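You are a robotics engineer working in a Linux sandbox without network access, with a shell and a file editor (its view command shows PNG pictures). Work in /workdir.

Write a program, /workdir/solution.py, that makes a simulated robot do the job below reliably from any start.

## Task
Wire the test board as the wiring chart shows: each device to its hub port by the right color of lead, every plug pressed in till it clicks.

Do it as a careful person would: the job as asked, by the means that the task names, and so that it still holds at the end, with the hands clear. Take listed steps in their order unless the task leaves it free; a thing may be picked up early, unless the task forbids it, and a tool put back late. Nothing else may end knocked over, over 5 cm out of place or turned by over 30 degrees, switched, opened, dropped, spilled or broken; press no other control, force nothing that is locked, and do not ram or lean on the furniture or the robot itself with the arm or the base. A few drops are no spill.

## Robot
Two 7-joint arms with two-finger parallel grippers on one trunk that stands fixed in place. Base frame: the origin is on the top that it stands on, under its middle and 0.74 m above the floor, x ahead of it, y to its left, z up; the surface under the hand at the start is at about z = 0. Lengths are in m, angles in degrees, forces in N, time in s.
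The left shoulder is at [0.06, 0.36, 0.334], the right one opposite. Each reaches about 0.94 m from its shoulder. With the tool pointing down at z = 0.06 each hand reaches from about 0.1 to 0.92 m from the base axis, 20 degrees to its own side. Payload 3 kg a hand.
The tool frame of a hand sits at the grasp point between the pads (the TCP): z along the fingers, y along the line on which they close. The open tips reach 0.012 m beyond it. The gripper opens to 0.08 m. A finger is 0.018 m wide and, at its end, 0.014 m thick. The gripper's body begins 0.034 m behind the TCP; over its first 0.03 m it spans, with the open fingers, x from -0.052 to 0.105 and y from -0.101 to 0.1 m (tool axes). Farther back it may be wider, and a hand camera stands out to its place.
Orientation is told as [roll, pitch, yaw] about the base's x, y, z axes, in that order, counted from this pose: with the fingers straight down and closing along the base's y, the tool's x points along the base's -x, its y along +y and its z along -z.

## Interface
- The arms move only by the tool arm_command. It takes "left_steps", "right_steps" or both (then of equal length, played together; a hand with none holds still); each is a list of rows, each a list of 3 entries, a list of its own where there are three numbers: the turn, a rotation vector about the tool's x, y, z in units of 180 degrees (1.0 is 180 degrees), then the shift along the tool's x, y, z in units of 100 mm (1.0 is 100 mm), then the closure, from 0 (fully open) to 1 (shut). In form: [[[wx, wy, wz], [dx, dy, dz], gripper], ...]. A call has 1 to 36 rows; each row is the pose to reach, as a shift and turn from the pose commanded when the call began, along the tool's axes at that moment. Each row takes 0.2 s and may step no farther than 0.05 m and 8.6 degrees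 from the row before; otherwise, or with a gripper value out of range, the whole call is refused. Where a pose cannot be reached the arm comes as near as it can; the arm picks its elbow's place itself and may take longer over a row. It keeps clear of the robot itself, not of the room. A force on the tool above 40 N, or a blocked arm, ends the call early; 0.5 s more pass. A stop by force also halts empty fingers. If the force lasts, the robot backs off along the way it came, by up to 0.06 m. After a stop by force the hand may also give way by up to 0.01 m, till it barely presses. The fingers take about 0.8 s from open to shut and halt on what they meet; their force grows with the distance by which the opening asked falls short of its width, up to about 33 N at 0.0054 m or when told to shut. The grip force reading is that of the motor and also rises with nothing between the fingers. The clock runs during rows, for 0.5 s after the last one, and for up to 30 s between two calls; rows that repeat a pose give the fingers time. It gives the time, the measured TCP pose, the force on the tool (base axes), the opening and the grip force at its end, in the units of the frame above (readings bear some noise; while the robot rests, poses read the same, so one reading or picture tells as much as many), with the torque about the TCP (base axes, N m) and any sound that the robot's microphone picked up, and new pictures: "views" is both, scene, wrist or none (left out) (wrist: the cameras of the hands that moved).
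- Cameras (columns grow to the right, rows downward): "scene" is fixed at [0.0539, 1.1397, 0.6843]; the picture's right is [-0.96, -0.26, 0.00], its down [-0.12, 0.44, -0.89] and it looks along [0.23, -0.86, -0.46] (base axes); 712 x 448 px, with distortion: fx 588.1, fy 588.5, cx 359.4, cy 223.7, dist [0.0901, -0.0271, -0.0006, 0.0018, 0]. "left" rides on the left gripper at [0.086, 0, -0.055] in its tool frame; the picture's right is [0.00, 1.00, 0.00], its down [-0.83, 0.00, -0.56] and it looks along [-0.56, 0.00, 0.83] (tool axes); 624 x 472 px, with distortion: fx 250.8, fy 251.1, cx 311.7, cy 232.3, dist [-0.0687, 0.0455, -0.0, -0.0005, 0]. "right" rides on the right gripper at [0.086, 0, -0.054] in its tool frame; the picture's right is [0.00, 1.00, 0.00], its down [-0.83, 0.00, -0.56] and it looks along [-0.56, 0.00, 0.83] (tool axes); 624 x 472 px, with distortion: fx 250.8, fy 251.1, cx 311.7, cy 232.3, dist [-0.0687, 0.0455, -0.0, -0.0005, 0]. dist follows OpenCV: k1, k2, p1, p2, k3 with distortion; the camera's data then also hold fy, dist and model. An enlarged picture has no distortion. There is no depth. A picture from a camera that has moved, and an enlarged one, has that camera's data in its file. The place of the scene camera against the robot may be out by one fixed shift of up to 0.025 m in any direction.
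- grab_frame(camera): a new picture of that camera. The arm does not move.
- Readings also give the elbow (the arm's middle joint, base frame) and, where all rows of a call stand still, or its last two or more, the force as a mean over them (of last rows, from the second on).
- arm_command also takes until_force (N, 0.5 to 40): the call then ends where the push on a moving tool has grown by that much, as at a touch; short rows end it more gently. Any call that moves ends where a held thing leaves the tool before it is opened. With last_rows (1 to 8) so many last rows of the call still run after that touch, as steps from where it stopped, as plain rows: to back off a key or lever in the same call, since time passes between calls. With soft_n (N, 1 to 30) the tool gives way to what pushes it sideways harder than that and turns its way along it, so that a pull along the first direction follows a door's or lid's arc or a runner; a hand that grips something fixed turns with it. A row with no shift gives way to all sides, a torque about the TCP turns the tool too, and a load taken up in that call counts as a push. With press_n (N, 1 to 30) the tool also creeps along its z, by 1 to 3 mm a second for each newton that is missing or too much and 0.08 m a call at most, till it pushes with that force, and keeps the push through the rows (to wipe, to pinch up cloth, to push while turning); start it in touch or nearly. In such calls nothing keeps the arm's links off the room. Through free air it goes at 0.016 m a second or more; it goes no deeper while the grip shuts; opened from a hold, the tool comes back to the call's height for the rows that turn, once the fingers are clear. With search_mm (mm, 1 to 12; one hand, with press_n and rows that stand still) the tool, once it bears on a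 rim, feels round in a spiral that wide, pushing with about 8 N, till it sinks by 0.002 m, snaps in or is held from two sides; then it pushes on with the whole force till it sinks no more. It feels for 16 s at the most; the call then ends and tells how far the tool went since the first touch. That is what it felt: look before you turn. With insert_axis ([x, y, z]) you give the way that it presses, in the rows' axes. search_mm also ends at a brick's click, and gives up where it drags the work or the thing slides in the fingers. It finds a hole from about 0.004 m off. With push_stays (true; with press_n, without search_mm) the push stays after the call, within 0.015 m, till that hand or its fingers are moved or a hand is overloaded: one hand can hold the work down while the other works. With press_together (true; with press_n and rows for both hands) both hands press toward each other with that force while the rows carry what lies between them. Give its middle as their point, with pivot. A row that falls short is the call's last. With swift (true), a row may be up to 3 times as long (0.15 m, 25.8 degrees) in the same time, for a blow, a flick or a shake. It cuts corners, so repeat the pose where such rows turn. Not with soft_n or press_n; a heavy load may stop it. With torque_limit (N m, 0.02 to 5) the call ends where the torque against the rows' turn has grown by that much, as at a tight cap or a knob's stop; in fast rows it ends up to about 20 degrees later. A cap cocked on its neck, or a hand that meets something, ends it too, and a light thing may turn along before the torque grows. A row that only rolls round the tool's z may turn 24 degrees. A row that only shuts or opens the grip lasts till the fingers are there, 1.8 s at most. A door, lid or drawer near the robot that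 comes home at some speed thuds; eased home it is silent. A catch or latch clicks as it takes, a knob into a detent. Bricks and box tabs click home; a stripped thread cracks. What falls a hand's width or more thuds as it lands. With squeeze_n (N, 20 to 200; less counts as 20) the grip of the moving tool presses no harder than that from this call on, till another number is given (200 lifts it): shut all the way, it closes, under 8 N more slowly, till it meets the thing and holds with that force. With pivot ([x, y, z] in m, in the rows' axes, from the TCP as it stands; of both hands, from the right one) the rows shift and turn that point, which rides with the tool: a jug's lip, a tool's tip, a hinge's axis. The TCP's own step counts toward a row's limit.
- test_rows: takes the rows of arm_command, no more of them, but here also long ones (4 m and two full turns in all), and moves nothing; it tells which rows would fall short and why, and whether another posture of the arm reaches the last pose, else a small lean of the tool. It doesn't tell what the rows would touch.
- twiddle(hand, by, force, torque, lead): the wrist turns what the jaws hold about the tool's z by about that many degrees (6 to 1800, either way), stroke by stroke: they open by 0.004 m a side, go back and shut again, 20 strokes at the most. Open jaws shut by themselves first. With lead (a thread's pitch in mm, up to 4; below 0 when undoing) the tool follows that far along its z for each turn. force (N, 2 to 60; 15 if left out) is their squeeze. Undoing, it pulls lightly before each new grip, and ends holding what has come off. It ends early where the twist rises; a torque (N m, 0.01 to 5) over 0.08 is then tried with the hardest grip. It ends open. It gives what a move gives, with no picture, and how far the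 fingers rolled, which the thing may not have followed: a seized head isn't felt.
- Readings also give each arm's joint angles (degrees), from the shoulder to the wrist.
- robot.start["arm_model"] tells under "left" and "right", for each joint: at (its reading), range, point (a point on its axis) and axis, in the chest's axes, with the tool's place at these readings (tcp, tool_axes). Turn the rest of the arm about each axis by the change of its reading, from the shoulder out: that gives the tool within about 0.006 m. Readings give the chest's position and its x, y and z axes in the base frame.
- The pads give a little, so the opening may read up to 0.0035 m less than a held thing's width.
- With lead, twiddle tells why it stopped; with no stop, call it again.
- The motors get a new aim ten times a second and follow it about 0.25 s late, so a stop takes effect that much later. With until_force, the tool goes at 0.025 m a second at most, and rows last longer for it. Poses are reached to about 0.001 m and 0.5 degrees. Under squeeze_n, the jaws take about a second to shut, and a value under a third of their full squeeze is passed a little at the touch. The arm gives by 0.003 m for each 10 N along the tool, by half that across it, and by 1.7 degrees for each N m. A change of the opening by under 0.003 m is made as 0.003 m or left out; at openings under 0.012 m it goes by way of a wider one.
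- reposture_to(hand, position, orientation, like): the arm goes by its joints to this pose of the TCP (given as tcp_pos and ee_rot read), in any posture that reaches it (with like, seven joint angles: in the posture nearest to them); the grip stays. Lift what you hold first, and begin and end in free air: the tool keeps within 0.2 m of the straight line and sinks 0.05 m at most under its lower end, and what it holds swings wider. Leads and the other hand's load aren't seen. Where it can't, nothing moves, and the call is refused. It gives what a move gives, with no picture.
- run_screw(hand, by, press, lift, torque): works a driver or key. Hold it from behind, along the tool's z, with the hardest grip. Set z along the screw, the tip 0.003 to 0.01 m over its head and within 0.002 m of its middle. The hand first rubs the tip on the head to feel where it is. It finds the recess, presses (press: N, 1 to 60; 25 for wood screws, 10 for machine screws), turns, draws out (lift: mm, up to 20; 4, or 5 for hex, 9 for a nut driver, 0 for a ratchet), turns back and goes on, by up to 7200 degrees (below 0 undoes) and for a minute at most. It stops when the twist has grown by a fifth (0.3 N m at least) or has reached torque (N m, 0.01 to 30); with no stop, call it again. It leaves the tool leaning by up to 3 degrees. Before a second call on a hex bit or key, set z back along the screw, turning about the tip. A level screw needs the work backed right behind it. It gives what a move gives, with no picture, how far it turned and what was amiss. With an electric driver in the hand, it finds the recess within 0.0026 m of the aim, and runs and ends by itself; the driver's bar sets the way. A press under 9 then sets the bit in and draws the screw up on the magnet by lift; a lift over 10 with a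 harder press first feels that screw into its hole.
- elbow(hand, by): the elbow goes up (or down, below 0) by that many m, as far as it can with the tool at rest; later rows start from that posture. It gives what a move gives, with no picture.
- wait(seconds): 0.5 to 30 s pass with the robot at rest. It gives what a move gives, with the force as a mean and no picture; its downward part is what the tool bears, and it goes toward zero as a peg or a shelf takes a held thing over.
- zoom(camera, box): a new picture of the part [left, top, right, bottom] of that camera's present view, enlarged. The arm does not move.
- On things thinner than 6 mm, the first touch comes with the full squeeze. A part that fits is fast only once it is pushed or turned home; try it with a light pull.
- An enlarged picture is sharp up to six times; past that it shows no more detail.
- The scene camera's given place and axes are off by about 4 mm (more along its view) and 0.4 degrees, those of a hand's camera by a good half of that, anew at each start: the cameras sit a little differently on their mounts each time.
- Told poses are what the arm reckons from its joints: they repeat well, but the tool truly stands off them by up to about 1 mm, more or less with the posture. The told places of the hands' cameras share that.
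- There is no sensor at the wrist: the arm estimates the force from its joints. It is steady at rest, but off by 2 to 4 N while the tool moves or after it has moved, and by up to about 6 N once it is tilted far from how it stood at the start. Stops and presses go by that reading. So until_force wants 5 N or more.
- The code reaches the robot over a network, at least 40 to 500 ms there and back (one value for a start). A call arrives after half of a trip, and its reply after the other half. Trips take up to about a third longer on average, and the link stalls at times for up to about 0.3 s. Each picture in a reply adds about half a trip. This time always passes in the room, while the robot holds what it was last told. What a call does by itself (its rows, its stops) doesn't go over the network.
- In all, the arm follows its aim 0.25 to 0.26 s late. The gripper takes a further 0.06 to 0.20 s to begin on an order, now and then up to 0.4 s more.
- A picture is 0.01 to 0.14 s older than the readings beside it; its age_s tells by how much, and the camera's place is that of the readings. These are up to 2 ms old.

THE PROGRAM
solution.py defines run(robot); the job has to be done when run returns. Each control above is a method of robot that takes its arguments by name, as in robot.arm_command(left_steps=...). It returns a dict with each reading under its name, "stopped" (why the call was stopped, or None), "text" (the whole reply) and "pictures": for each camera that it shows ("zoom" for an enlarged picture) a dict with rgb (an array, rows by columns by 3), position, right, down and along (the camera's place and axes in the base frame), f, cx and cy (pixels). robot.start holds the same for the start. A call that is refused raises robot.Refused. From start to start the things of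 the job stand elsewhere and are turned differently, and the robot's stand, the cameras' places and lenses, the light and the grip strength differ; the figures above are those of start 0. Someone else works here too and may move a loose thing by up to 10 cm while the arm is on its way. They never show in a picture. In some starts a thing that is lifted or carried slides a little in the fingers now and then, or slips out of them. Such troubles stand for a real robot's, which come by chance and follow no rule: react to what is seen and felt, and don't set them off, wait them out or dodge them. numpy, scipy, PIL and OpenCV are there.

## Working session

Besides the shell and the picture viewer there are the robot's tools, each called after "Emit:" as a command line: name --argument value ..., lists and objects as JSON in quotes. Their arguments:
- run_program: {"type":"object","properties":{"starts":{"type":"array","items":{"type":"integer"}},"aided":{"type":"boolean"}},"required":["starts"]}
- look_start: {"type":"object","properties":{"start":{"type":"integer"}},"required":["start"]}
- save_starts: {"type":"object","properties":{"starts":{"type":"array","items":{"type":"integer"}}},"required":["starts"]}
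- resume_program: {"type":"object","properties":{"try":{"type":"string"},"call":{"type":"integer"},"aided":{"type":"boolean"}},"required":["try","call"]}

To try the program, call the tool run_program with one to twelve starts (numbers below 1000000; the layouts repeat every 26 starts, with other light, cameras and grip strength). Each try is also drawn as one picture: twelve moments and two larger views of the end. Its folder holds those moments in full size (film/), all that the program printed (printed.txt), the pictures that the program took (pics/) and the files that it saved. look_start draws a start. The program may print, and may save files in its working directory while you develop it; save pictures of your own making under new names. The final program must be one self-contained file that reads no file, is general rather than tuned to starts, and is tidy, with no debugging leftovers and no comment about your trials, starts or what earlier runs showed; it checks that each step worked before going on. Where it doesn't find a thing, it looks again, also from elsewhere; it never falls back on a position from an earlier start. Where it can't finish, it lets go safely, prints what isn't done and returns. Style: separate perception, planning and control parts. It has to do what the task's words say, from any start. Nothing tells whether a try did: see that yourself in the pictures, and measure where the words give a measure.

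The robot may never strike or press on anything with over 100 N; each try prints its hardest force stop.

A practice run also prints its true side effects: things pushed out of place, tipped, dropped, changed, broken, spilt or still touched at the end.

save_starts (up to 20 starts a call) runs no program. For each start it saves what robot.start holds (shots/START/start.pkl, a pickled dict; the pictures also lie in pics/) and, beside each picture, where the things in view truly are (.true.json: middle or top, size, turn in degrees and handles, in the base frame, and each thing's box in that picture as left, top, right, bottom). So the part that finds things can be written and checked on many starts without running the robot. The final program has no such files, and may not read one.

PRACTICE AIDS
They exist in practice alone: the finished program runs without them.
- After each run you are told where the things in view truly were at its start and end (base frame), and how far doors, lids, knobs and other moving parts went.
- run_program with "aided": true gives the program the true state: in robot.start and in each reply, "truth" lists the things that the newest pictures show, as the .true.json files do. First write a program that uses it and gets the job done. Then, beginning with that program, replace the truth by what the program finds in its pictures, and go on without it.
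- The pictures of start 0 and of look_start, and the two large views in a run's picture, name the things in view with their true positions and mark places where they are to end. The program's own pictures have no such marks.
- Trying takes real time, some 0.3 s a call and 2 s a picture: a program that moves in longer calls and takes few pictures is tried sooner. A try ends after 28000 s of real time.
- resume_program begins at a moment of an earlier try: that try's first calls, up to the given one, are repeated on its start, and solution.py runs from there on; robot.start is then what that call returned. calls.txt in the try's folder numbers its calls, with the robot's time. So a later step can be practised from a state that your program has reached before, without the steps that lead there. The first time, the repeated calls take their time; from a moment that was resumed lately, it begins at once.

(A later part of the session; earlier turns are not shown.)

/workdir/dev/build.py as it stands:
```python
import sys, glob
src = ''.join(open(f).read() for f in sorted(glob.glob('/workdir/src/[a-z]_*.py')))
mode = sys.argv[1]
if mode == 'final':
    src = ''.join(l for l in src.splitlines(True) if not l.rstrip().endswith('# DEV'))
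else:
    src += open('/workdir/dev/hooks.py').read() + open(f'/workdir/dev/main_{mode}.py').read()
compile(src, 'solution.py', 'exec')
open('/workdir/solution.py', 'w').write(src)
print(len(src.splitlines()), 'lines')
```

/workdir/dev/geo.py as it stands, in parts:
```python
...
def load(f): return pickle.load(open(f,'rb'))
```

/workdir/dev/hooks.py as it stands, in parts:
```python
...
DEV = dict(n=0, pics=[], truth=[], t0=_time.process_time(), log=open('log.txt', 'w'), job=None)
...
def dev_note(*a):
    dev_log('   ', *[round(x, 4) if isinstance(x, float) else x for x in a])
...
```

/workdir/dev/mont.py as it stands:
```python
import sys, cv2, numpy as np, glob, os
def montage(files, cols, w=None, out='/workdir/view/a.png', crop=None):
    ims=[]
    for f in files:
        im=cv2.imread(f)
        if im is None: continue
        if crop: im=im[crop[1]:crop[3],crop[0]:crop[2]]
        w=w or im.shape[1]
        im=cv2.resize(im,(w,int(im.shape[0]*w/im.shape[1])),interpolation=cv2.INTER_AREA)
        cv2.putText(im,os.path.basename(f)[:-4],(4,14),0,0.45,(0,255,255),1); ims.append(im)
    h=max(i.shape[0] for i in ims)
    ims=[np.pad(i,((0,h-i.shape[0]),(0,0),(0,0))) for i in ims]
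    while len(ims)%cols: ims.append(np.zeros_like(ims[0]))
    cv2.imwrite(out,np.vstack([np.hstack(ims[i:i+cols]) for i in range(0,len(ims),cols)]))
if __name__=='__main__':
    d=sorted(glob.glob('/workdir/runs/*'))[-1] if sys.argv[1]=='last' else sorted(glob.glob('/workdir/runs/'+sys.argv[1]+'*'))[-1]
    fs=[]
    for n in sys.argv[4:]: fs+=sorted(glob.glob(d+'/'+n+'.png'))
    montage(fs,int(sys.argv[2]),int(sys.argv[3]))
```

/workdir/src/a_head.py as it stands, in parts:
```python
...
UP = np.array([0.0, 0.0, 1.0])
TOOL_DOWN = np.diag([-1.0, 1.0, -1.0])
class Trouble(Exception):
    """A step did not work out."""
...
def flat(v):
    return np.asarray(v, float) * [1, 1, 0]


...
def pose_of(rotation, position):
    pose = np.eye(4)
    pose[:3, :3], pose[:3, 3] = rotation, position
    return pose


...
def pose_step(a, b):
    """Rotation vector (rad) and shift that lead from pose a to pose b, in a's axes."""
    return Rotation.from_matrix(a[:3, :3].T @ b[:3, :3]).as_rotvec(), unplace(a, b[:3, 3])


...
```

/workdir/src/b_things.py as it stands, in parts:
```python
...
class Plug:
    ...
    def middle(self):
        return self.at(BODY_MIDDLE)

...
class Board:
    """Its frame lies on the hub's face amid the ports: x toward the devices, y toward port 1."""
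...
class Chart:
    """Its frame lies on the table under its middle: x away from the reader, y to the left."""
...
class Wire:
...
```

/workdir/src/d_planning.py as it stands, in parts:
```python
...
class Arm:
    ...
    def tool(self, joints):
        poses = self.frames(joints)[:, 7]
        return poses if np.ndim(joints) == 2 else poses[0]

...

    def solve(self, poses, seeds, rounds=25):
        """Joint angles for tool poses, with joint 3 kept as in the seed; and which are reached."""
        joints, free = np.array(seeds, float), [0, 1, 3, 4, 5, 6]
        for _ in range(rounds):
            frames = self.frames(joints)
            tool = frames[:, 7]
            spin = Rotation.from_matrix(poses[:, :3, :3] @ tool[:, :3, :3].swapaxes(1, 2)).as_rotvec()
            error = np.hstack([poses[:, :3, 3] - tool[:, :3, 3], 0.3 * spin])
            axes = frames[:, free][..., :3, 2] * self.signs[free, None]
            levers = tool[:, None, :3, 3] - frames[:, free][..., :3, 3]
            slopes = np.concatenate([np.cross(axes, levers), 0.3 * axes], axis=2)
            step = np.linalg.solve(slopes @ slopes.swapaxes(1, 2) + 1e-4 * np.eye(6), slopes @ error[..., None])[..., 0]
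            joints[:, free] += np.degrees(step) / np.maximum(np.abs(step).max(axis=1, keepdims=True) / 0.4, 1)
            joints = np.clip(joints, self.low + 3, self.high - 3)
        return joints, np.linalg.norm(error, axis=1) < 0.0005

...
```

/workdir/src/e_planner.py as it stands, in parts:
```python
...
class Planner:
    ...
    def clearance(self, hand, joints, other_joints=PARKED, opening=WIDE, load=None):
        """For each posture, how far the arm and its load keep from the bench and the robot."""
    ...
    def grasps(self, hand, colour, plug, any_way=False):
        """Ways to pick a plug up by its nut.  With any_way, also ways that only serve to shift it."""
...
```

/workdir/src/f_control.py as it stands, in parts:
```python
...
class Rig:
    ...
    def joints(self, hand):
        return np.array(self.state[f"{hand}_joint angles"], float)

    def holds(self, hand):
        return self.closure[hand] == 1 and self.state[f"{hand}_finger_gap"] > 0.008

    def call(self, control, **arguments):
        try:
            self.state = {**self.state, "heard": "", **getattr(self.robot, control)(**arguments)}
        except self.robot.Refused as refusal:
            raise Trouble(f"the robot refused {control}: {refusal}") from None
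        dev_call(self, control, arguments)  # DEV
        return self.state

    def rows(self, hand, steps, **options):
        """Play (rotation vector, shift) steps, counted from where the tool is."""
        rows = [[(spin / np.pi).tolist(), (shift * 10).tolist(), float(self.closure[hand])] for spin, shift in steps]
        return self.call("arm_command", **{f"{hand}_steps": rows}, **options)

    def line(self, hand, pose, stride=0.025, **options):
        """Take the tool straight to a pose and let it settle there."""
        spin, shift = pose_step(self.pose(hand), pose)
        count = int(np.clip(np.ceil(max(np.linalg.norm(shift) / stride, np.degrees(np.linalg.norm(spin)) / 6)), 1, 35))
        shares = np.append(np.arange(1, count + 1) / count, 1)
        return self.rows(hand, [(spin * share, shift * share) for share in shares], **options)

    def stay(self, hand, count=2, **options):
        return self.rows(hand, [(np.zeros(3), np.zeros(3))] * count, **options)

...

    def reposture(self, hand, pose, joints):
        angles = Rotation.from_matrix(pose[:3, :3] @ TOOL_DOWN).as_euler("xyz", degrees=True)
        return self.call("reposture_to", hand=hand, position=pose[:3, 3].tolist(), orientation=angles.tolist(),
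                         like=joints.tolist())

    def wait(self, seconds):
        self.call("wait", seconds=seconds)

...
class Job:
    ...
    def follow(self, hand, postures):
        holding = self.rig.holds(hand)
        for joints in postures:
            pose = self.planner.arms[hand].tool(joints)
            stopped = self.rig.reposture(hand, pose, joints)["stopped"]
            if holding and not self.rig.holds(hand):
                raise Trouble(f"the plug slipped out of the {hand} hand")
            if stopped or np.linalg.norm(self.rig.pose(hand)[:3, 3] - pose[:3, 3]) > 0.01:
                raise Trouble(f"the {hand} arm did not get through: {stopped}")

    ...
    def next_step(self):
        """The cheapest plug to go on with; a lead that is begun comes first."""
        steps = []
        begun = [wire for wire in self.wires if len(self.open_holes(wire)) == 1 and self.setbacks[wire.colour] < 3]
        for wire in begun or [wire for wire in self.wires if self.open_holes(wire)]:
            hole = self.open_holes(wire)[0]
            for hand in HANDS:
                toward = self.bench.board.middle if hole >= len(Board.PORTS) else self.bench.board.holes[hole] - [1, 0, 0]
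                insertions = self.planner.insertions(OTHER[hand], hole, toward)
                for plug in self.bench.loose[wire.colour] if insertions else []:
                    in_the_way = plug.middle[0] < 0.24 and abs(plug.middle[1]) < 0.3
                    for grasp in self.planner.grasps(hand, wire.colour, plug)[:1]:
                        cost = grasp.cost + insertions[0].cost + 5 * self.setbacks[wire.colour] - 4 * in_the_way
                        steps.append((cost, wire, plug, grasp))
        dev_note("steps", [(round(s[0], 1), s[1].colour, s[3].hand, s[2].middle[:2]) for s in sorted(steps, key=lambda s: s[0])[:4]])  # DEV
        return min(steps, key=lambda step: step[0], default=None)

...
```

```bash
cd /workdir && cat >> dev/hooks.py <<'E'
def dev_load(job, path):
    D = pickle.load(open(path, 'rb')); b = job.bench
    DEV['start'] = D['start']
    b.board = Board(*D['board']); b.chart = Chart(0, 0, 0); b.chart.pose = D['chart']; b.bins = D['bins']; b.seated = D['seated']; b.cables = D['cables']
    b.loose = {c: [Plug(*p) for p in v] for c, v in D['loose'].items()}
    job.wires = [Wire(*w) for w in D['wires']]; job.gains = D['gains']; job.mounts = D['mounts']; job.boards = {h: Board(*v) for h, v in D['boards'].items()}
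    job.rig.closure = D['closure']
_run = run
def run(robot):
    if 'arm_model' not in robot.start:
        robot.start = {**pickle.load(open('/workdir/shots/0/start.pkl', 'rb')), **robot.start}
    _run(robot)
E
cat > dev/main_x.py <<'E'
def dev_main(job):
    dev_load(job, '/workdir/runs/013_start8/bench.pkl')
    P = job.planner; A = P.arms['right']; rig = job.rig
    g = P.grasps('right', 'green', job.bench.loose['green'][0])[0]
    q0 = rig.joints('right')
    for s in (0.3, 0.6, 0.8, 0.9, 1.0):
        q = q0 + s * (g.ready - q0)
        try:
            rig.reposture('right', A.tool(q), q); print(s, 'ok', rig.joints('right'), rig.pose('right')[:3, 3], P.clearance('right', q[None]))
        except Trouble as t: print(s, t, A.tool(q)[:3, 3], P.clearance('right', q[None]))
    for pose in (A.tool(g.ready), g.pose):
        spin, shift = pose_step(rig.pose('right'), pose)
        print(rig.robot.test_rows(right_steps=[[(spin / np.pi).tolist(), (shift * 10).tolist(), 0.55]])['text'])
    for q in (q0, g.ready):
        try: rig.reposture('right', A.tool(q), q); print('ok')
        except Trouble as t: print(t)
    raise Trouble('end')
E
python3 dev/build.py x
```

```text
1563 lines
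```

Emit:
resume_program --try "013_start8" --call 45

```text
start 8: the program ran to its end; ended at 76 s after 9 calls; force stops 0; side effects: none; picture: runs/014_start8/film.png
truly, at the start (base frame, m): red lead middle [0.362, 0.384, 0.004]; red plug middle [0.347, 0.285, 0.008], turned -175.0 degrees; red plug middle [0.397, 0.29, 0.008], turned 6.0 degrees; yellow lead middle [0.322, -0.376, 0.004]; yellow plug middle [0.262, -0.296, 0.008], turned 22.0 degrees; yellow plug middle [0.309, -0.277, 0.008], turned -158.0 degrees; blue lead middle [0.446, -0.399, 0.004]; blue plug middle [0.413, -0.304, 0.008], turned -176.0 degrees; blue plug middle [0.463, -0.3, 0.008], turned 5.0 degrees; green lead middle [0.264, 0.354, 0.004]; green plug middle [0.253, 0.255, 0.008], turned -172.0 degrees; green plug middle [0.303, 0.262, 0.008], turned 8.0 degrees; purple lead middle [0.432, 0.373, 0.004]; purple plug middle [0.451, 0.274, 0.008], turned 26.0 degrees; purple plug middle [0.496, 0.296, 0.008], turned -154.0 degrees; wiring chart middle [0.557, -0.017, 0.133], turned -92.0 degrees
truly, at the end (base frame, m): red lead middle [0.362, 0.384, 0.004]; red plug middle [0.347, 0.285, 0.008], turned -175.0 degrees; red plug middle [0.397, 0.29, 0.008], turned 6.0 degrees; yellow lead middle [0.322, -0.376, 0.004]; yellow plug middle [0.262, -0.296, 0.008], turned 22.0 degrees; yellow plug middle [0.309, -0.277, 0.008], turned -158.0 degrees; blue lead middle [0.446, -0.399, 0.004]; blue plug middle [0.413, -0.304, 0.008], turned -176.0 degrees; blue plug middle [0.463, -0.3, 0.008], turned 5.0 degrees; green lead middle [0.264, 0.354, 0.004]; green plug middle [0.253, 0.255, 0.008], turned -172.0 degrees; green plug middle [0.303, 0.262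, 0.008], turned 8.0 degrees; purple lead middle [0.432, 0.373, 0.004]; purple plug middle [0.451, 0.274, 0.008], turned 26.0 degrees; purple plug middle [0.496, 0.296, 0.008], turned -154.0 degrees
0.3 ok [ 29.8 -13.3   1.  126.7   2.8  77.    1.1] [ 0.4351 -0.1253  0.3642] [0.155]
0.6 ok [ 38.2   4.8  10.5 119.3   0.9  62.   -9.9] [0.4134 0.0467 0.2812] [0.1199]
0.8 ok [ 60.   16.8   0.4 114.3   0.5  51.8 -18.1] [0.351  0.1543 0.2109] [0.1334]
0.9 ok [ 62.7  22.8   3.7 111.7  -1.6  47.  -20.6] [0.3069 0.2003 0.1735] [0.0746]
1.0 the robot refused reposture_to: it found no way there; nothing moved [0.2536 0.2395 0.1335] [0.0256]
every row is in reach
every row is in reach
ok
the robot refused reposture_to: it found no way there; nothing moved
Not done: end
calls 5 pics 0 cpu 0 seated 0
```

```bash
cd /workdir && python3 - <<'E'
p='src/f_control.py'; s=open(p).read()
s=s.replace('''    def reposture(self, hand, pose, joints):
        angles = Rotation.from_matrix(pose[:3, :3] @ TOOL_DOWN).as_euler("xyz", degrees=True)
        return self.call("reposture_to", hand=hand, position=pose[:3, 3].tolist(), orientation=angles.tolist(),
                         like=joints.tolist())
''','''    def glide(self, hand, poses):
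        """Take the tool through poses that lie close together."""
        for first in range(0, len(poses), 20):
            part = list(poses[first:first + 20])
            if self.rows(hand, [pose_step(self.pose(hand), pose) for pose in part + part[-1:]])["stopped"]:
                break

    def reposture(self, hand, pose, joints):
        """Go to a posture by the joints.  Tells whether the robot took the order."""
        angles = Rotation.from_matrix(pose[:3, :3] @ TOOL_DOWN).as_euler("xyz", degrees=True)
        try:
            self.call("reposture_to", hand=hand, position=pose[:3, 3].tolist(), orientation=angles.tolist(), like=joints.tolist())
        except Trouble:
            dev_note("refused", joints.round())  # DEV
            return False
        return True
''')
s=s.replace('''        holding = self.rig.holds(hand)
        for joints in postures:
            pose = self.planner.arms[hand].tool(joints)
            stopped = self.rig.reposture(hand, pose, joints)["stopped"]
''','''        arm, holding = self.planner.arms[hand], self.rig.holds(hand)
        for joints in postures:
            pose = arm.tool(joints)
            if not self.rig.reposture(hand, pose, joints):
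                self.rig.glide(hand, arm.sweep(self.rig.joints(hand), joints))
            stopped = self.rig.state["stopped"]
''')
open(p,'w').write(s)
p='src/d_planning.py'; s=open(p).read()
s=s.replace('''    def solve(self, poses''','''    def sweep(self, start, goal, stride=0.025, degrees=6):
        """The tool's poses, a stride apart, while the joints go evenly from start to goal."""
        poses = self.tool(np.linspace(start, goal, 11))
        steps = [pose_step(a, b) for a, b in zip(poses, poses[1:])]
        most = max(max(np.degrees(np.linalg.norm(spin)) / degrees, np.linalg.norm(shift) / stride) for spin, shift in steps)
        return self.tool(np.linspace(start, goal, int(10 * most) + 2))[1:]

    def solve(self, poses''')
open(p,'w').write(s)
p='src/f_control.py'; s=open(p).read()
s=s.replace("[(round(s[0], 1), s[1].colour, s[3].hand, s[2].middle[:2]) for s","['%.1f %s %s %s' % (s[0], s[1].colour, s[3].hand, s[2].middle[:2].round(3)) for s")
open(p,'w').write(s)
E
python3 dev/build.py full
```

```text
1569 lines
```

Emit:
run_program --starts '[8]' --aided true

```text
start 8: the program ran to its end; ended at 157 s after 102 calls; force stops 0; side effects: none; picture: runs/015_start8/film.png
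truly, at the start (base frame, m): red lead middle [0.362, 0.384, 0.004]; red plug middle [0.347, 0.285, 0.008], turned -175.0 degrees; red plug middle [0.397, 0.29, 0.008], turned 6.0 degrees; yellow lead middle [0.322, -0.376, 0.004]; yellow plug middle [0.262, -0.296, 0.008], turned 22.0 degrees; yellow plug middle [0.309, -0.277, 0.008], turned -158.0 degrees; blue lead middle [0.446, -0.399, 0.004]; blue plug middle [0.413, -0.304, 0.008], turned -176.0 degrees; blue plug middle [0.463, -0.3, 0.008], turned 5.0 degrees; green lead middle [0.264, 0.354, 0.004]; green plug middle [0.253, 0.255, 0.008], turned -172.0 degrees; green plug middle [0.303, 0.262, 0.008], turned 8.0 degrees; purple lead middle [0.432, 0.373, 0.004]; purple plug middle [0.451, 0.274, 0.008], turned 26.0 degrees; purple plug middle [0.496, 0.296, 0.008], turned -154.0 degrees; wiring chart middle [0.557, -0.017, 0.133], turned -92.0 degrees
truly, at the end (base frame, m): yellow lead middle [0.322, -0.376, 0.004]; yellow plug middle [0.262, -0.296, 0.008], turned 22.0 degrees; yellow plug middle [0.309, -0.277, 0.008], turned -158.0 degrees; blue lead middle [0.446, -0.399, 0.004]; blue plug middle [0.413, -0.304, 0.008], turned -176.0 degrees; blue plug middle [0.463, -0.3, 0.008], turned 5.0 degrees; green lead middle [0.204, -0.072, 0.031]; green plug middle [0.26, -0.08, 0.05], turned -146.0 degrees; green plug middle [0.208, 0.055, 0.008], turned -8.0 degrees; purple plug middle [0.451, 0.274, 0.008], turned 26.0 degrees; purple plug middle [0.496, 0.296, 0.008], turned -154.0 degrees; wiring chart middle [0.557, -0.017, 0.133], turned -92.0 degrees
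Not done: no plug can be picked up
calls 101 pics 21 cpu 22 seated 1
```

```bash
cd /workdir; d=$(ls -d runs/* | tail -1); sed -n '/steps/,$p' $d/log.txt | cut -c1-200 | head -100
```

```text
    steps ['0.2 green right [0.251 0.259]', '0.2 green right [0.3   0.266]', '0.2 blue left [ 0.462 -0.304]', '0.2 blue left [ 0.412 -0.308]']
44 t67 rep l [0.2827, 0.5582, 0.5564] [-42, -42, 0, 123, 0, 100, -41] F [-1.9, -0.5, -0.1] gap 0.0357   
45 t68 rep l [0.2725, 0.5883, 0.5698] [-45, -40, -2, 120, -1, 100, -44] F [-0.7, 1.9, -0.8] gap 0.0357   
    refused [ 72.  29.   0. 109.   0.  42. -26.]
46 t73 arm r [0.404, 0.0715, 0.2658] [32, 8, 20, 118, -2, 60, -10] F [1.6, -0.1, 2.8] gap 0.036   
47 t76 arm r [0.2531, 0.2387, 0.1332] [50, 31, 24, 109, -18, 43, -14] F [1.0, -0.7, 2.8] gap 0.036   
    pic 11 right call 49
50 t80 arm r [0.2548, 0.2403, 0.0582] [52, 40, 21, 107, -22, 37, -12] F [2.2, -0.9, 2.3] gap 0.036   
    pic 12 right call 52
    near green m0.91 tip [256.6 230.    6.8] axis [ 0.137 -0.99  -0.023] err [-0.1  1.2 -0.6] tilt 90/88.7
53 t83 arm r [0.2554, 0.2412, 0.0338] [53, 43, 20, 106, -23, 35, -11] F [1.3, 1.4, 1.7] gap 0.036   
54 t84 arm r [0.2549, 0.2413, 0.013] [54, 46, 18, 105, -24, 33, -10] F [1.3, 0.0, 2.7] gap 0.036 {'until_force': 9}  
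55 t86 arm r [0.2549, 0.2413, 0.0128] [54, 46, 18, 105, -24, 33, -10] F [1.2, 0.1, 2.7] gap 0.0136   
56 t87 arm r [0.2553, 0.2409, 0.084] [51, 37, 22, 108, -21, 39, -12] F [1.7, 1.1, 1.8] gap 0.0136   
    pic 13 right call 58
    held right green m0.75 tip [ 9.6 -0.   7.1] axis [ 0.998 -0.002  0.067] err [ 0.   2.6 -0.4] tilt 90/86.2
59 t93 rep r [0.3333, 0.2412, 0.2674] [44, 25, 26, 97, -13, 61, -23] F [0.9, 0.6, 1.2] gap 0.0136   
60 t94 rep r [0.2549, 0.2408, 0.4102] [46, 14, 30, 90, -8, 77, -21] F [1.4, -1.2, 0.6] gap 0.0136   
61 t97 rep r [0.3202, 0.0593, 0.4802] [57, -32, 1, 143, 11, 28, -15] F [2.5, 1.3, 1.8] gap 0.0136   
62 t100 rep l [0.3286, 0.2552, 0.5493] [-2, -47, 0, 132, 32, 101, 48] F [-1.4, 0.5, 0.5] gap 0.0357   
63 t102 rep l [0.3505, 0.1249, 0.5416] [15, -34, 0, 128, 45, 95, 80] F [0.3, 2.1, -2.0] gap 0.0357   
    pic 14 left call 65
    pic 15 right call 67
    held right green m0.76 tip [13.8  0.4  3.7] axis [ 0.999 -0.004 -0.038] err [-1.  -0.7 -0.9] tilt 49/51.1
68 t109 arm l [0.3432, 0.1097, 0.5182] [16, -35, 0, 134, 50, 91, 78] F [-0.3, 1.8, -1.1] gap 0.0357   
69 t112 arm l [0.3278, 0.0786, 0.4909] [17, -36, 4, 138, 54, 86, 77] F [-0.8, 4.5, 0.9] gap 0.0357 {'until_force': 10}  
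70 t113 arm l [0.3279, 0.0784, 0.4912] [17, -36, 4, 138, 54, 86, 77] F [1.8, 2.4, 1.3] gap 0.0143   
71 t115 arm r [0.3202, 0.0596, 0.4799] [57, -32, 1, 143, 11, 28, -15] F [2.3, 0.0, 3.2] gap 0.0357   
72 t116 arm r [0.2976, 0.0116, 0.5404] [56, -42, 0, 142, 10, 40, -14] F [2.2, -0.9, 2.0] gap 0.0357   
    pic 16 right call 74
    pic 17 left call 76
    held left green m0.84 tip [ 0.7  0.9 36.2] axis [-0.014  0.002  1.   ] err [-1.2 -0.9  0.5] tilt 49/50.5
77 t122 rep r [0.3412, -0.4196, 0.5617] [-14, -53, 0, 132, 2, 90, -32] F [2.5, -0.5, 5.5] gap 0.0357   
78 t124 rep r [0.2726, -0.5886, 0.5703] [-45, -40, -2, 120, -1, 100, -44] F [0.1, 0.5, 2.3] gap 0.0357   
79 t128 rep l [0.1804, -0.1019, 0.4044] [70, -14, 2, 123, 10, 72, -39] F [-0.3, 1.6, -1.2] gap 0.0143   
80 t129 rep l [0.1469, -0.1431, 0.385] [74, -8, 6, 120, 0, 69, -70] F [-1.8, 3.3, -0.7] gap 0.0143   
82 t134 rep l [0.1466, -0.1434, 0.3304] [74, -6, 6, 126, 0, 61, -70] F [-1.1, 0.6, -1.0] gap 0.0143   
83 t134 rep l [0.1801, -0.124, 0.305] [72, -6, 4, 130, 0, 57, -74] F [-1.3, 2.1, -1.3] gap 0.0143   
84 t135 rep l [0.2188, -0.1017, 0.2494] [69, -4, 2, 136, -1, 48, -78] F [-0.3, 1.9, -3.1] gap 0.0143   
85 t136 rep l [0.2461, -0.0857, 0.1801] [66, 3, 1, 140, -2, 37, -82] F [-2.6, 2.5, -1.7] gap 0.0143   
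86 t138 rep l [0.2579, -0.079, 0.1196] [65, 11, 1, 141, -2, 28, -83] F [-2.3, 0.5, -0.8] gap 0.0143   
87 t139 arm l [0.2576, -0.0806, 0.0923] [65, 15, 1, 140, -3, 24, -82] F [-0.2, 1.9, -0.6] gap 0.0143   
    pic 18 left call 89
    held left green m0.91 tip [-3.4  0.4 36.7] axis [-0.049  0.004  0.999] err [-2.1 -1.8 -1.8] tilt 1/1.9
90 t141 arm l [0.26, -0.0792, 0.0925] [66, 15, 0, 140, -6, 24, -80] F [-2.3, 0.3, -1.0] gap 0.0143   
    pic 19 left call 92
    held left green m0.91 tip [-3.9  0.5 37.6] axis [-0.023  0.001  1.   ] err [-2.2 -3.  -2.7] tilt 1/1.2
93 t144 arm l [0.262, -0.0791, 0.0755] [65, 18, 0, 140, -4, 23, -81] F [-1.2, 0.2, -0.9] gap 0.0143   
94 t145 arm l [0.2623, -0.0791, 0.0693] [65, 19, 0, 140, -5, 22, -80] F [-1.4, 2.0, 0.4] gap 0.0143 {'until_force': 6} stopped in row 4 (left hand): the force on the tool changed by as much as was ask
    touch 0.0083
95 t150 arm l [0.2605, -0.0807, 0.0627] [64, 20, 1, 139, -5, 21, -80] F [-0.2, 0.4, -0.3] gap 0.0143 {'press_n': 15, 'search_mm': 5} stopped in row 3 (left hand): it sank and bears again, or is held f
    searched 0.0017 [-0.0012 -0.0021  0.0017]
96 t152 arm l [0.2603, -0.081, 0.0583] [64, 21, 1, 139, -5, 20, -80] F [-2.1, 5.4, 9.8] gap 0.0143   heard: snap
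    pressed -0.0027 [-2.1, 5.4, 9.8] snap
97 t153 arm l [0.2603, -0.0809, 0.0586] [64, 21, 1, 139, -5, 20, -80] F [-0.3, 1.9, 1.0] gap 0.0242   
98 t155 arm l [0.2583, -0.0821, 0.1548] [62, 7, 4, 140, -3, 34, -82] F [-0.8, 0.4, -0.8] gap 0.0242   
99 t156 rep l [0.1794, -0.1241, 0.2407] [67, -1, 9, 134, -1, 47, -73] F [-1.4, 0.8, -2.3] gap 0.0242   
    pic 20 left call 101
    steps []
```

```bash
cd /workdir && python3 dev/mont.py 015 3 520 p013 p014 p016 p017 p019 p020; ls runs/015_start8/film; sed -n '/^95/p' runs/015_start8/log.txt
```

```text
00_0s.png
01_11s.png
02_24s.png
03_35s.png
04_47s.png
05_59s.png
06_80s.png
07_93s.png
08_109s.png
09_124s.png
10_140s.png
11_157s.png
95 t150 arm l [0.2605, -0.0807, 0.0627] [64, 20, 1, 139, -5, 21, -80] F [-0.2, 0.4, -0.3] gap 0.0143 {'press_n': 15, 'search_mm': 5} stopped in row 3 (left hand): it sank and bears again, or is held from two sides; the commanded pose is now the measured one the left tool went since the first touch: [-0.0019, -0.0017, -0.0067] stopped in row 3 (left hand): it sank and bears again, or is held from two sides; the commanded pose is now the measured one
```

View /workdir/view/a.png

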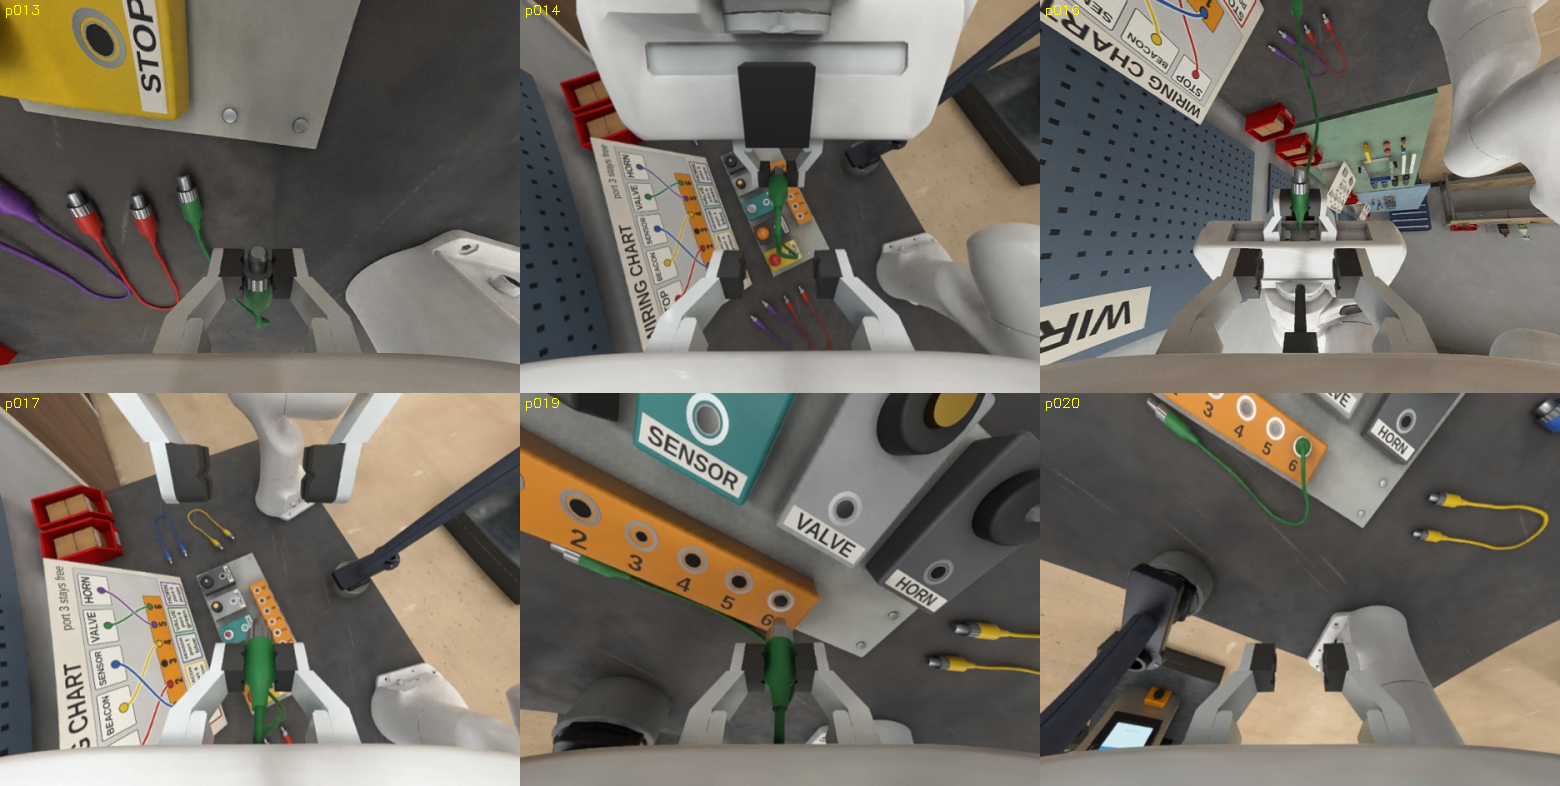

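View /workdir/runs/015_start8/film.png

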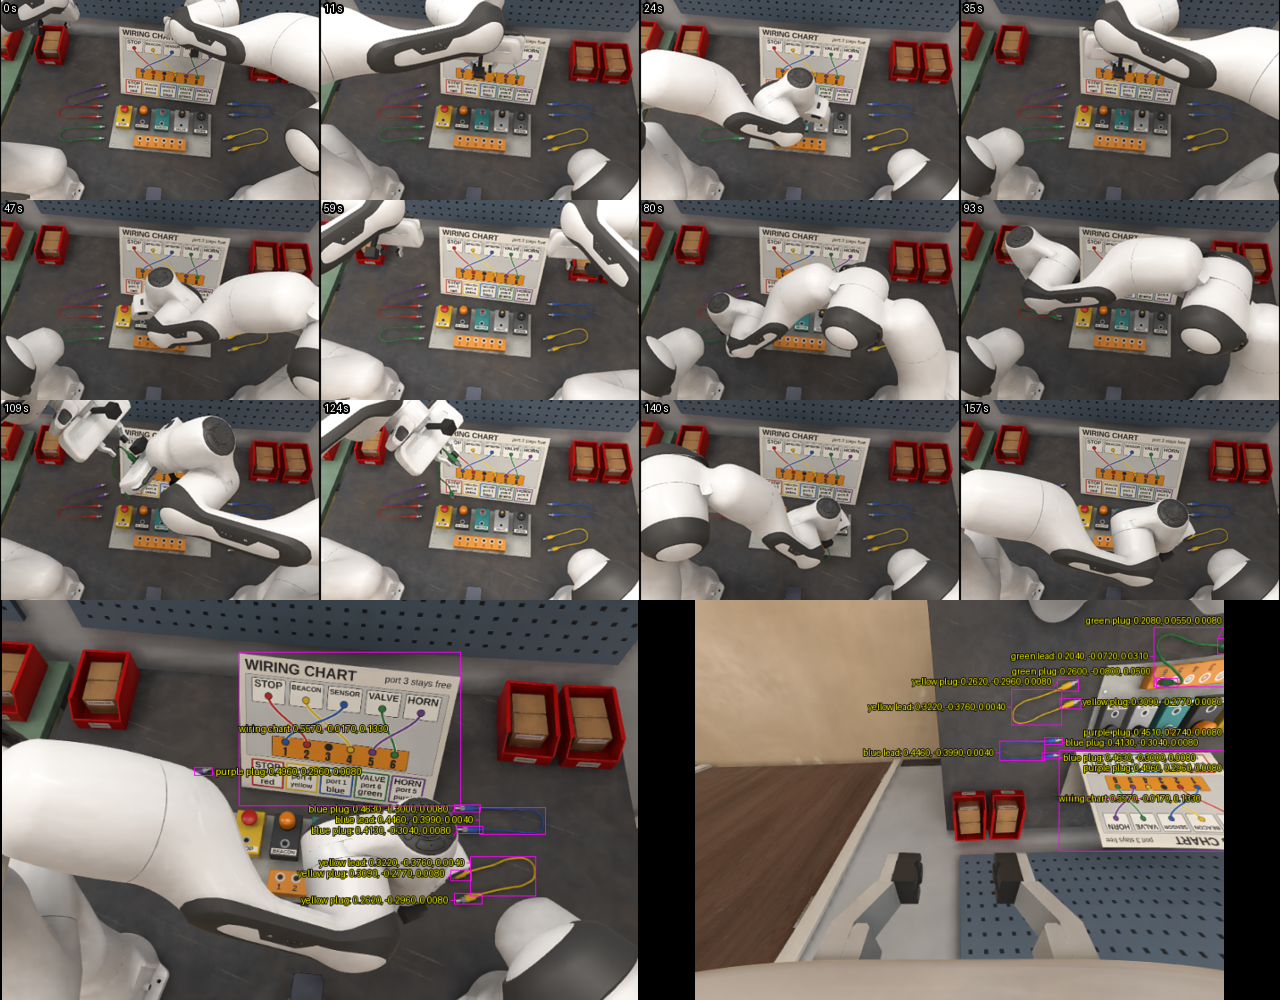

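```bash
cd /workdir && cat > dev/main_x.py <<'E'
def dev_main(job):
    dev_load(job, '/workdir/runs/015_start8/bench.pkl')
    rig = job.rig; rig.closure['left'] = 1
    def show(r):
        t = r.get('truth'); t = t['things'] if isinstance(t, dict) else t
        print('%.1f' % rig.state['time'], [(x['centre'], x['tilt']) for x in t or [] if x['name'] == 'green plug' and x['centre'][2] < 0.3], end='; ')
    t0 = _time.time()
    show(rig.call('grab_frame', camera='left'))
    for k in range(10): show(rig.stay('left', 1))
    rig.wait(5)
    for k in range(6): show(rig.stay('left', 1))
    rig.wait(10)
    for k in range(6): show(rig.stay('left', 1))
    print(_time.time() - t0)
    raise Trouble('end')
E
python3 dev/build.py x
```

```text
1582 lines
```

Emit:
resume_program --try "015_start8" --call 80 --aided true

```text
start 8: the program ran to its end; ended at 162 s after 25 calls; force stops 0; side effects: tb green lead a is still touched; tb green lead is still touched; picture: runs/016_start8/film.png
truly, at the start (base frame, m): red lead middle [0.362, 0.384, 0.004]; red plug middle [0.347, 0.285, 0.008], turned -175.0 degrees; red plug middle [0.397, 0.29, 0.008], turned 6.0 degrees; yellow lead middle [0.322, -0.376, 0.004]; yellow plug middle [0.262, -0.296, 0.008], turned 22.0 degrees; yellow plug middle [0.309, -0.277, 0.008], turned -158.0 degrees; blue lead middle [0.446, -0.399, 0.004]; blue plug middle [0.413, -0.304, 0.008], turned -176.0 degrees; blue plug middle [0.463, -0.3, 0.008], turned 5.0 degrees; green lead middle [0.264, 0.354, 0.004]; green plug middle [0.253, 0.255, 0.008], turned -172.0 degrees; green plug middle [0.303, 0.262, 0.008], turned 8.0 degrees; purple lead middle [0.432, 0.373, 0.004]; purple plug middle [0.451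, 0.274, 0.008], turned 26.0 degrees; purple plug middle [0.496, 0.296, 0.008], turned -154.0 degrees; wiring chart middle [0.557, -0.017, 0.133], turned -92.0 degrees
truly, at the end (base frame, m): red plug middle [0.347, 0.285, 0.008], turned -175.0 degrees; red plug middle [0.397, 0.29, 0.008], turned 6.0 degrees; yellow lead middle [0.322, -0.376, 0.004]; yellow plug middle [0.262, -0.296, 0.008], turned 22.0 degrees; yellow plug middle [0.309, -0.277, 0.008], turned -158.0 degrees; blue lead middle [0.446, -0.399, 0.004]; blue plug middle [0.413, -0.304, 0.008], turned -176.0 degrees; blue plug middle [0.463, -0.3, 0.008], turned 5.0 degrees; green lead middle [0.128, -0.167, 0.296]; green plug middle [0.146, -0.143, 0.375], turned -150.0 degrees; green plug middle [0.122, -0.16, 0.129], turned 19.0 degrees; purple lead middle [0.432, 0.373, 0.004]; purple plug middle [0.451, 0.274, 0.008], turned 26.0 degrees; purple plug middle [0.496, 0.296, 0.008], turned -154.0 degrees
128.9 [([0.095, -0.158, 0.131], 3)]; 129.8 [([0.108, -0.165, 0.13], 1)]; 130.6 [([0.139, -0.148, 0.129], 7)]; 131.3 [([0.092, -0.166, 0.132], 4)]; 132.1 [([0.134, -0.153, 0.128], 6)]; 132.9 [([0.112, -0.155, 0.129], 3)]; 133.6 [([0.108, -0.165, 0.13], 1)]; 134.4 [([0.131, -0.147, 0.129], 6)]; 135.2 [([0.103, -0.165, 0.13], 2)]; 135.9 [([0.127, -0.153, 0.128], 4)]; 136.7 [([0.115, -0.155, 0.129], 3)]; 143.0 [([0.111, -0.164, 0.129], 1)]; 143.8 [([0.12, -0.152, 0.129], 4)]; 144.6 [([0.117, -0.162, 0.129], 2)]; 145.3 [([0.113, -0.154, 0.129], 3)]; 146.1 [([0.124, -0.16, 0.129], 3)]; 146.9 [([0.109, -0.154, 0.129], 3)]; 158.2 [([0.113, -0.153, 0.129], 3)]; 159.0 [([0.123, -0.16, 0.129], 3)]; 159.8 [([0.112, -0.152, 0.129], 3)]; 160.5 [([0.123, -0.161, 0.129], 3)]; 161.3 [([0.113, -0.153, 0.129],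 3)]; 162.1 [([0.122, -0.16, 0.129], 3)]; 36.56227374076843
Not done: end
calls 25 pics 0 cpu 0 seated 1
```

```bash
cd /workdir && cat > dev/main_x.py <<'E'
def dev_main(job):
    dev_load(job, '/workdir/runs/015_start8/bench.pkl')
    rig = job.rig; rig.closure['left'] = 1
    def show(r):
        t = r.get('truth'); t = t['things'] if isinstance(t, dict) else t
        print('%.1f' % rig.state['time'], rig.pose('left')[:3, 3].round(3), [(x['centre'], x['tilt'], x['yaw']) for x in sorted([x for x in t if x['name'] == 'green plug'], key=lambda x: x['centre'][2])[:1]])
    show(rig.call('grab_frame', camera='left'))
    start = rig.pose('left'); end = np.array([0.258, -0.079, 0]); over = flat(start[:3, 3]) - end
    for share, z in ((1, 0.3), (1, 0.278), (0.85, 0.27), (0.7, 0.255), (0.5, 0.23), (0.35, 0.205), (0.1, 0.16), (0, 0.12), (0, 0.085)):
        show(rig.line('left', pose_of(start[:3, :3], end + share * over + z * UP), stride=0.012))
    raise Trouble('end')
E
python3 dev/build.py x
```

```text
1578 lines
```

Emit:
resume_program --try "015_start8" --call 80 --aided true

```text
start 8: the program ran to its end; ended at 143 s after 10 calls; force stops 0; side effects: tb green lead a is still touched; tb green lead is still touched; picture: runs/017_start8/film.png
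truly, at the start (base frame, m): red lead middle [0.362, 0.384, 0.004]; red plug middle [0.347, 0.285, 0.008], turned -175.0 degrees; red plug middle [0.397, 0.29, 0.008], turned 6.0 degrees; yellow lead middle [0.322, -0.376, 0.004]; yellow plug middle [0.262, -0.296, 0.008], turned 22.0 degrees; yellow plug middle [0.309, -0.277, 0.008], turned -158.0 degrees; blue lead middle [0.446, -0.399, 0.004]; blue plug middle [0.413, -0.304, 0.008], turned -176.0 degrees; blue plug middle [0.463, -0.3, 0.008], turned 5.0 degrees; green lead middle [0.264, 0.354, 0.004]; green plug middle [0.253, 0.255, 0.008], turned -172.0 degrees; green plug middle [0.303, 0.262, 0.008], turned 8.0 degrees; purple lead middle [0.432, 0.373, 0.004]; purple plug middle [0.451, 0.274, 0.008], turned 26.0 degrees; purple plug middle [0.496, 0.296, 0.008], turned -154.0 degrees; wiring chart middle [0.557, -0.017, 0.133], turned -92.0 degrees
truly, at the end (base frame, m): red lead middle [0.362, 0.384, 0.004]; yellow lead middle [0.322, -0.376, 0.004]; yellow plug middle [0.262, -0.296, 0.008], turned 22.0 degrees; yellow plug middle [0.309, -0.277, 0.008], turned -158.0 degrees; blue lead middle [0.446, -0.399, 0.004]; blue plug middle [0.413, -0.304, 0.008], turned -176.0 degrees; blue plug middle [0.463, -0.3, 0.008], turned 5.0 degrees; green lead middle [0.235, -0.136, 0.047]; green plug middle [0.257, -0.079, 0.075], turned -150.0 degrees; green plug middle [0.114, -0.15, 0.008], turned 93.0 degrees; purple plug middle [0.451, 0.274, 0.008], turned 26.0 degrees; purple plug middle [0.496, 0.296, 0.008], turned -154.0 degrees; wiring chart middle [0.557, -0.017, 0.133], turned -92.0 degrees
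128.9 [ 0.146 -0.144  0.385] [([0.096, -0.158, 0.131], 3, 18.0)]
131.4 [ 0.147 -0.144  0.3  ] [([0.115, -0.155, 0.045], 3, 18.0)]
132.6 [ 0.147 -0.143  0.278] [([0.099, -0.161, 0.027], 3, 14.0)]
133.7 [ 0.163 -0.134  0.27 ] [([0.059, -0.093, 0.039], 22, 10.0)]
135.1 [ 0.18  -0.125  0.255] [([0.144, -0.155, 0.027], 13, -5.0)]
136.5 [ 0.203 -0.111  0.23 ] [([0.145, -0.154, 0.027], 11, -5.0)]
137.8 [ 0.219 -0.102  0.205] [([0.145, -0.153, 0.027], 11, -9.0)]
139.6 [ 0.246 -0.086  0.16 ] [([0.146, -0.152, 0.027], 7, -34.0)]
141.2 [ 0.258 -0.079  0.12 ] [([0.137, -0.155, 0.008], 90, 114.0)]
142.6 [ 0.258 -0.08   0.085] [([0.114, -0.15, 0.008], 90, 93.0)]
Not done: end
calls 10 pics 0 cpu 0 seated 1
```

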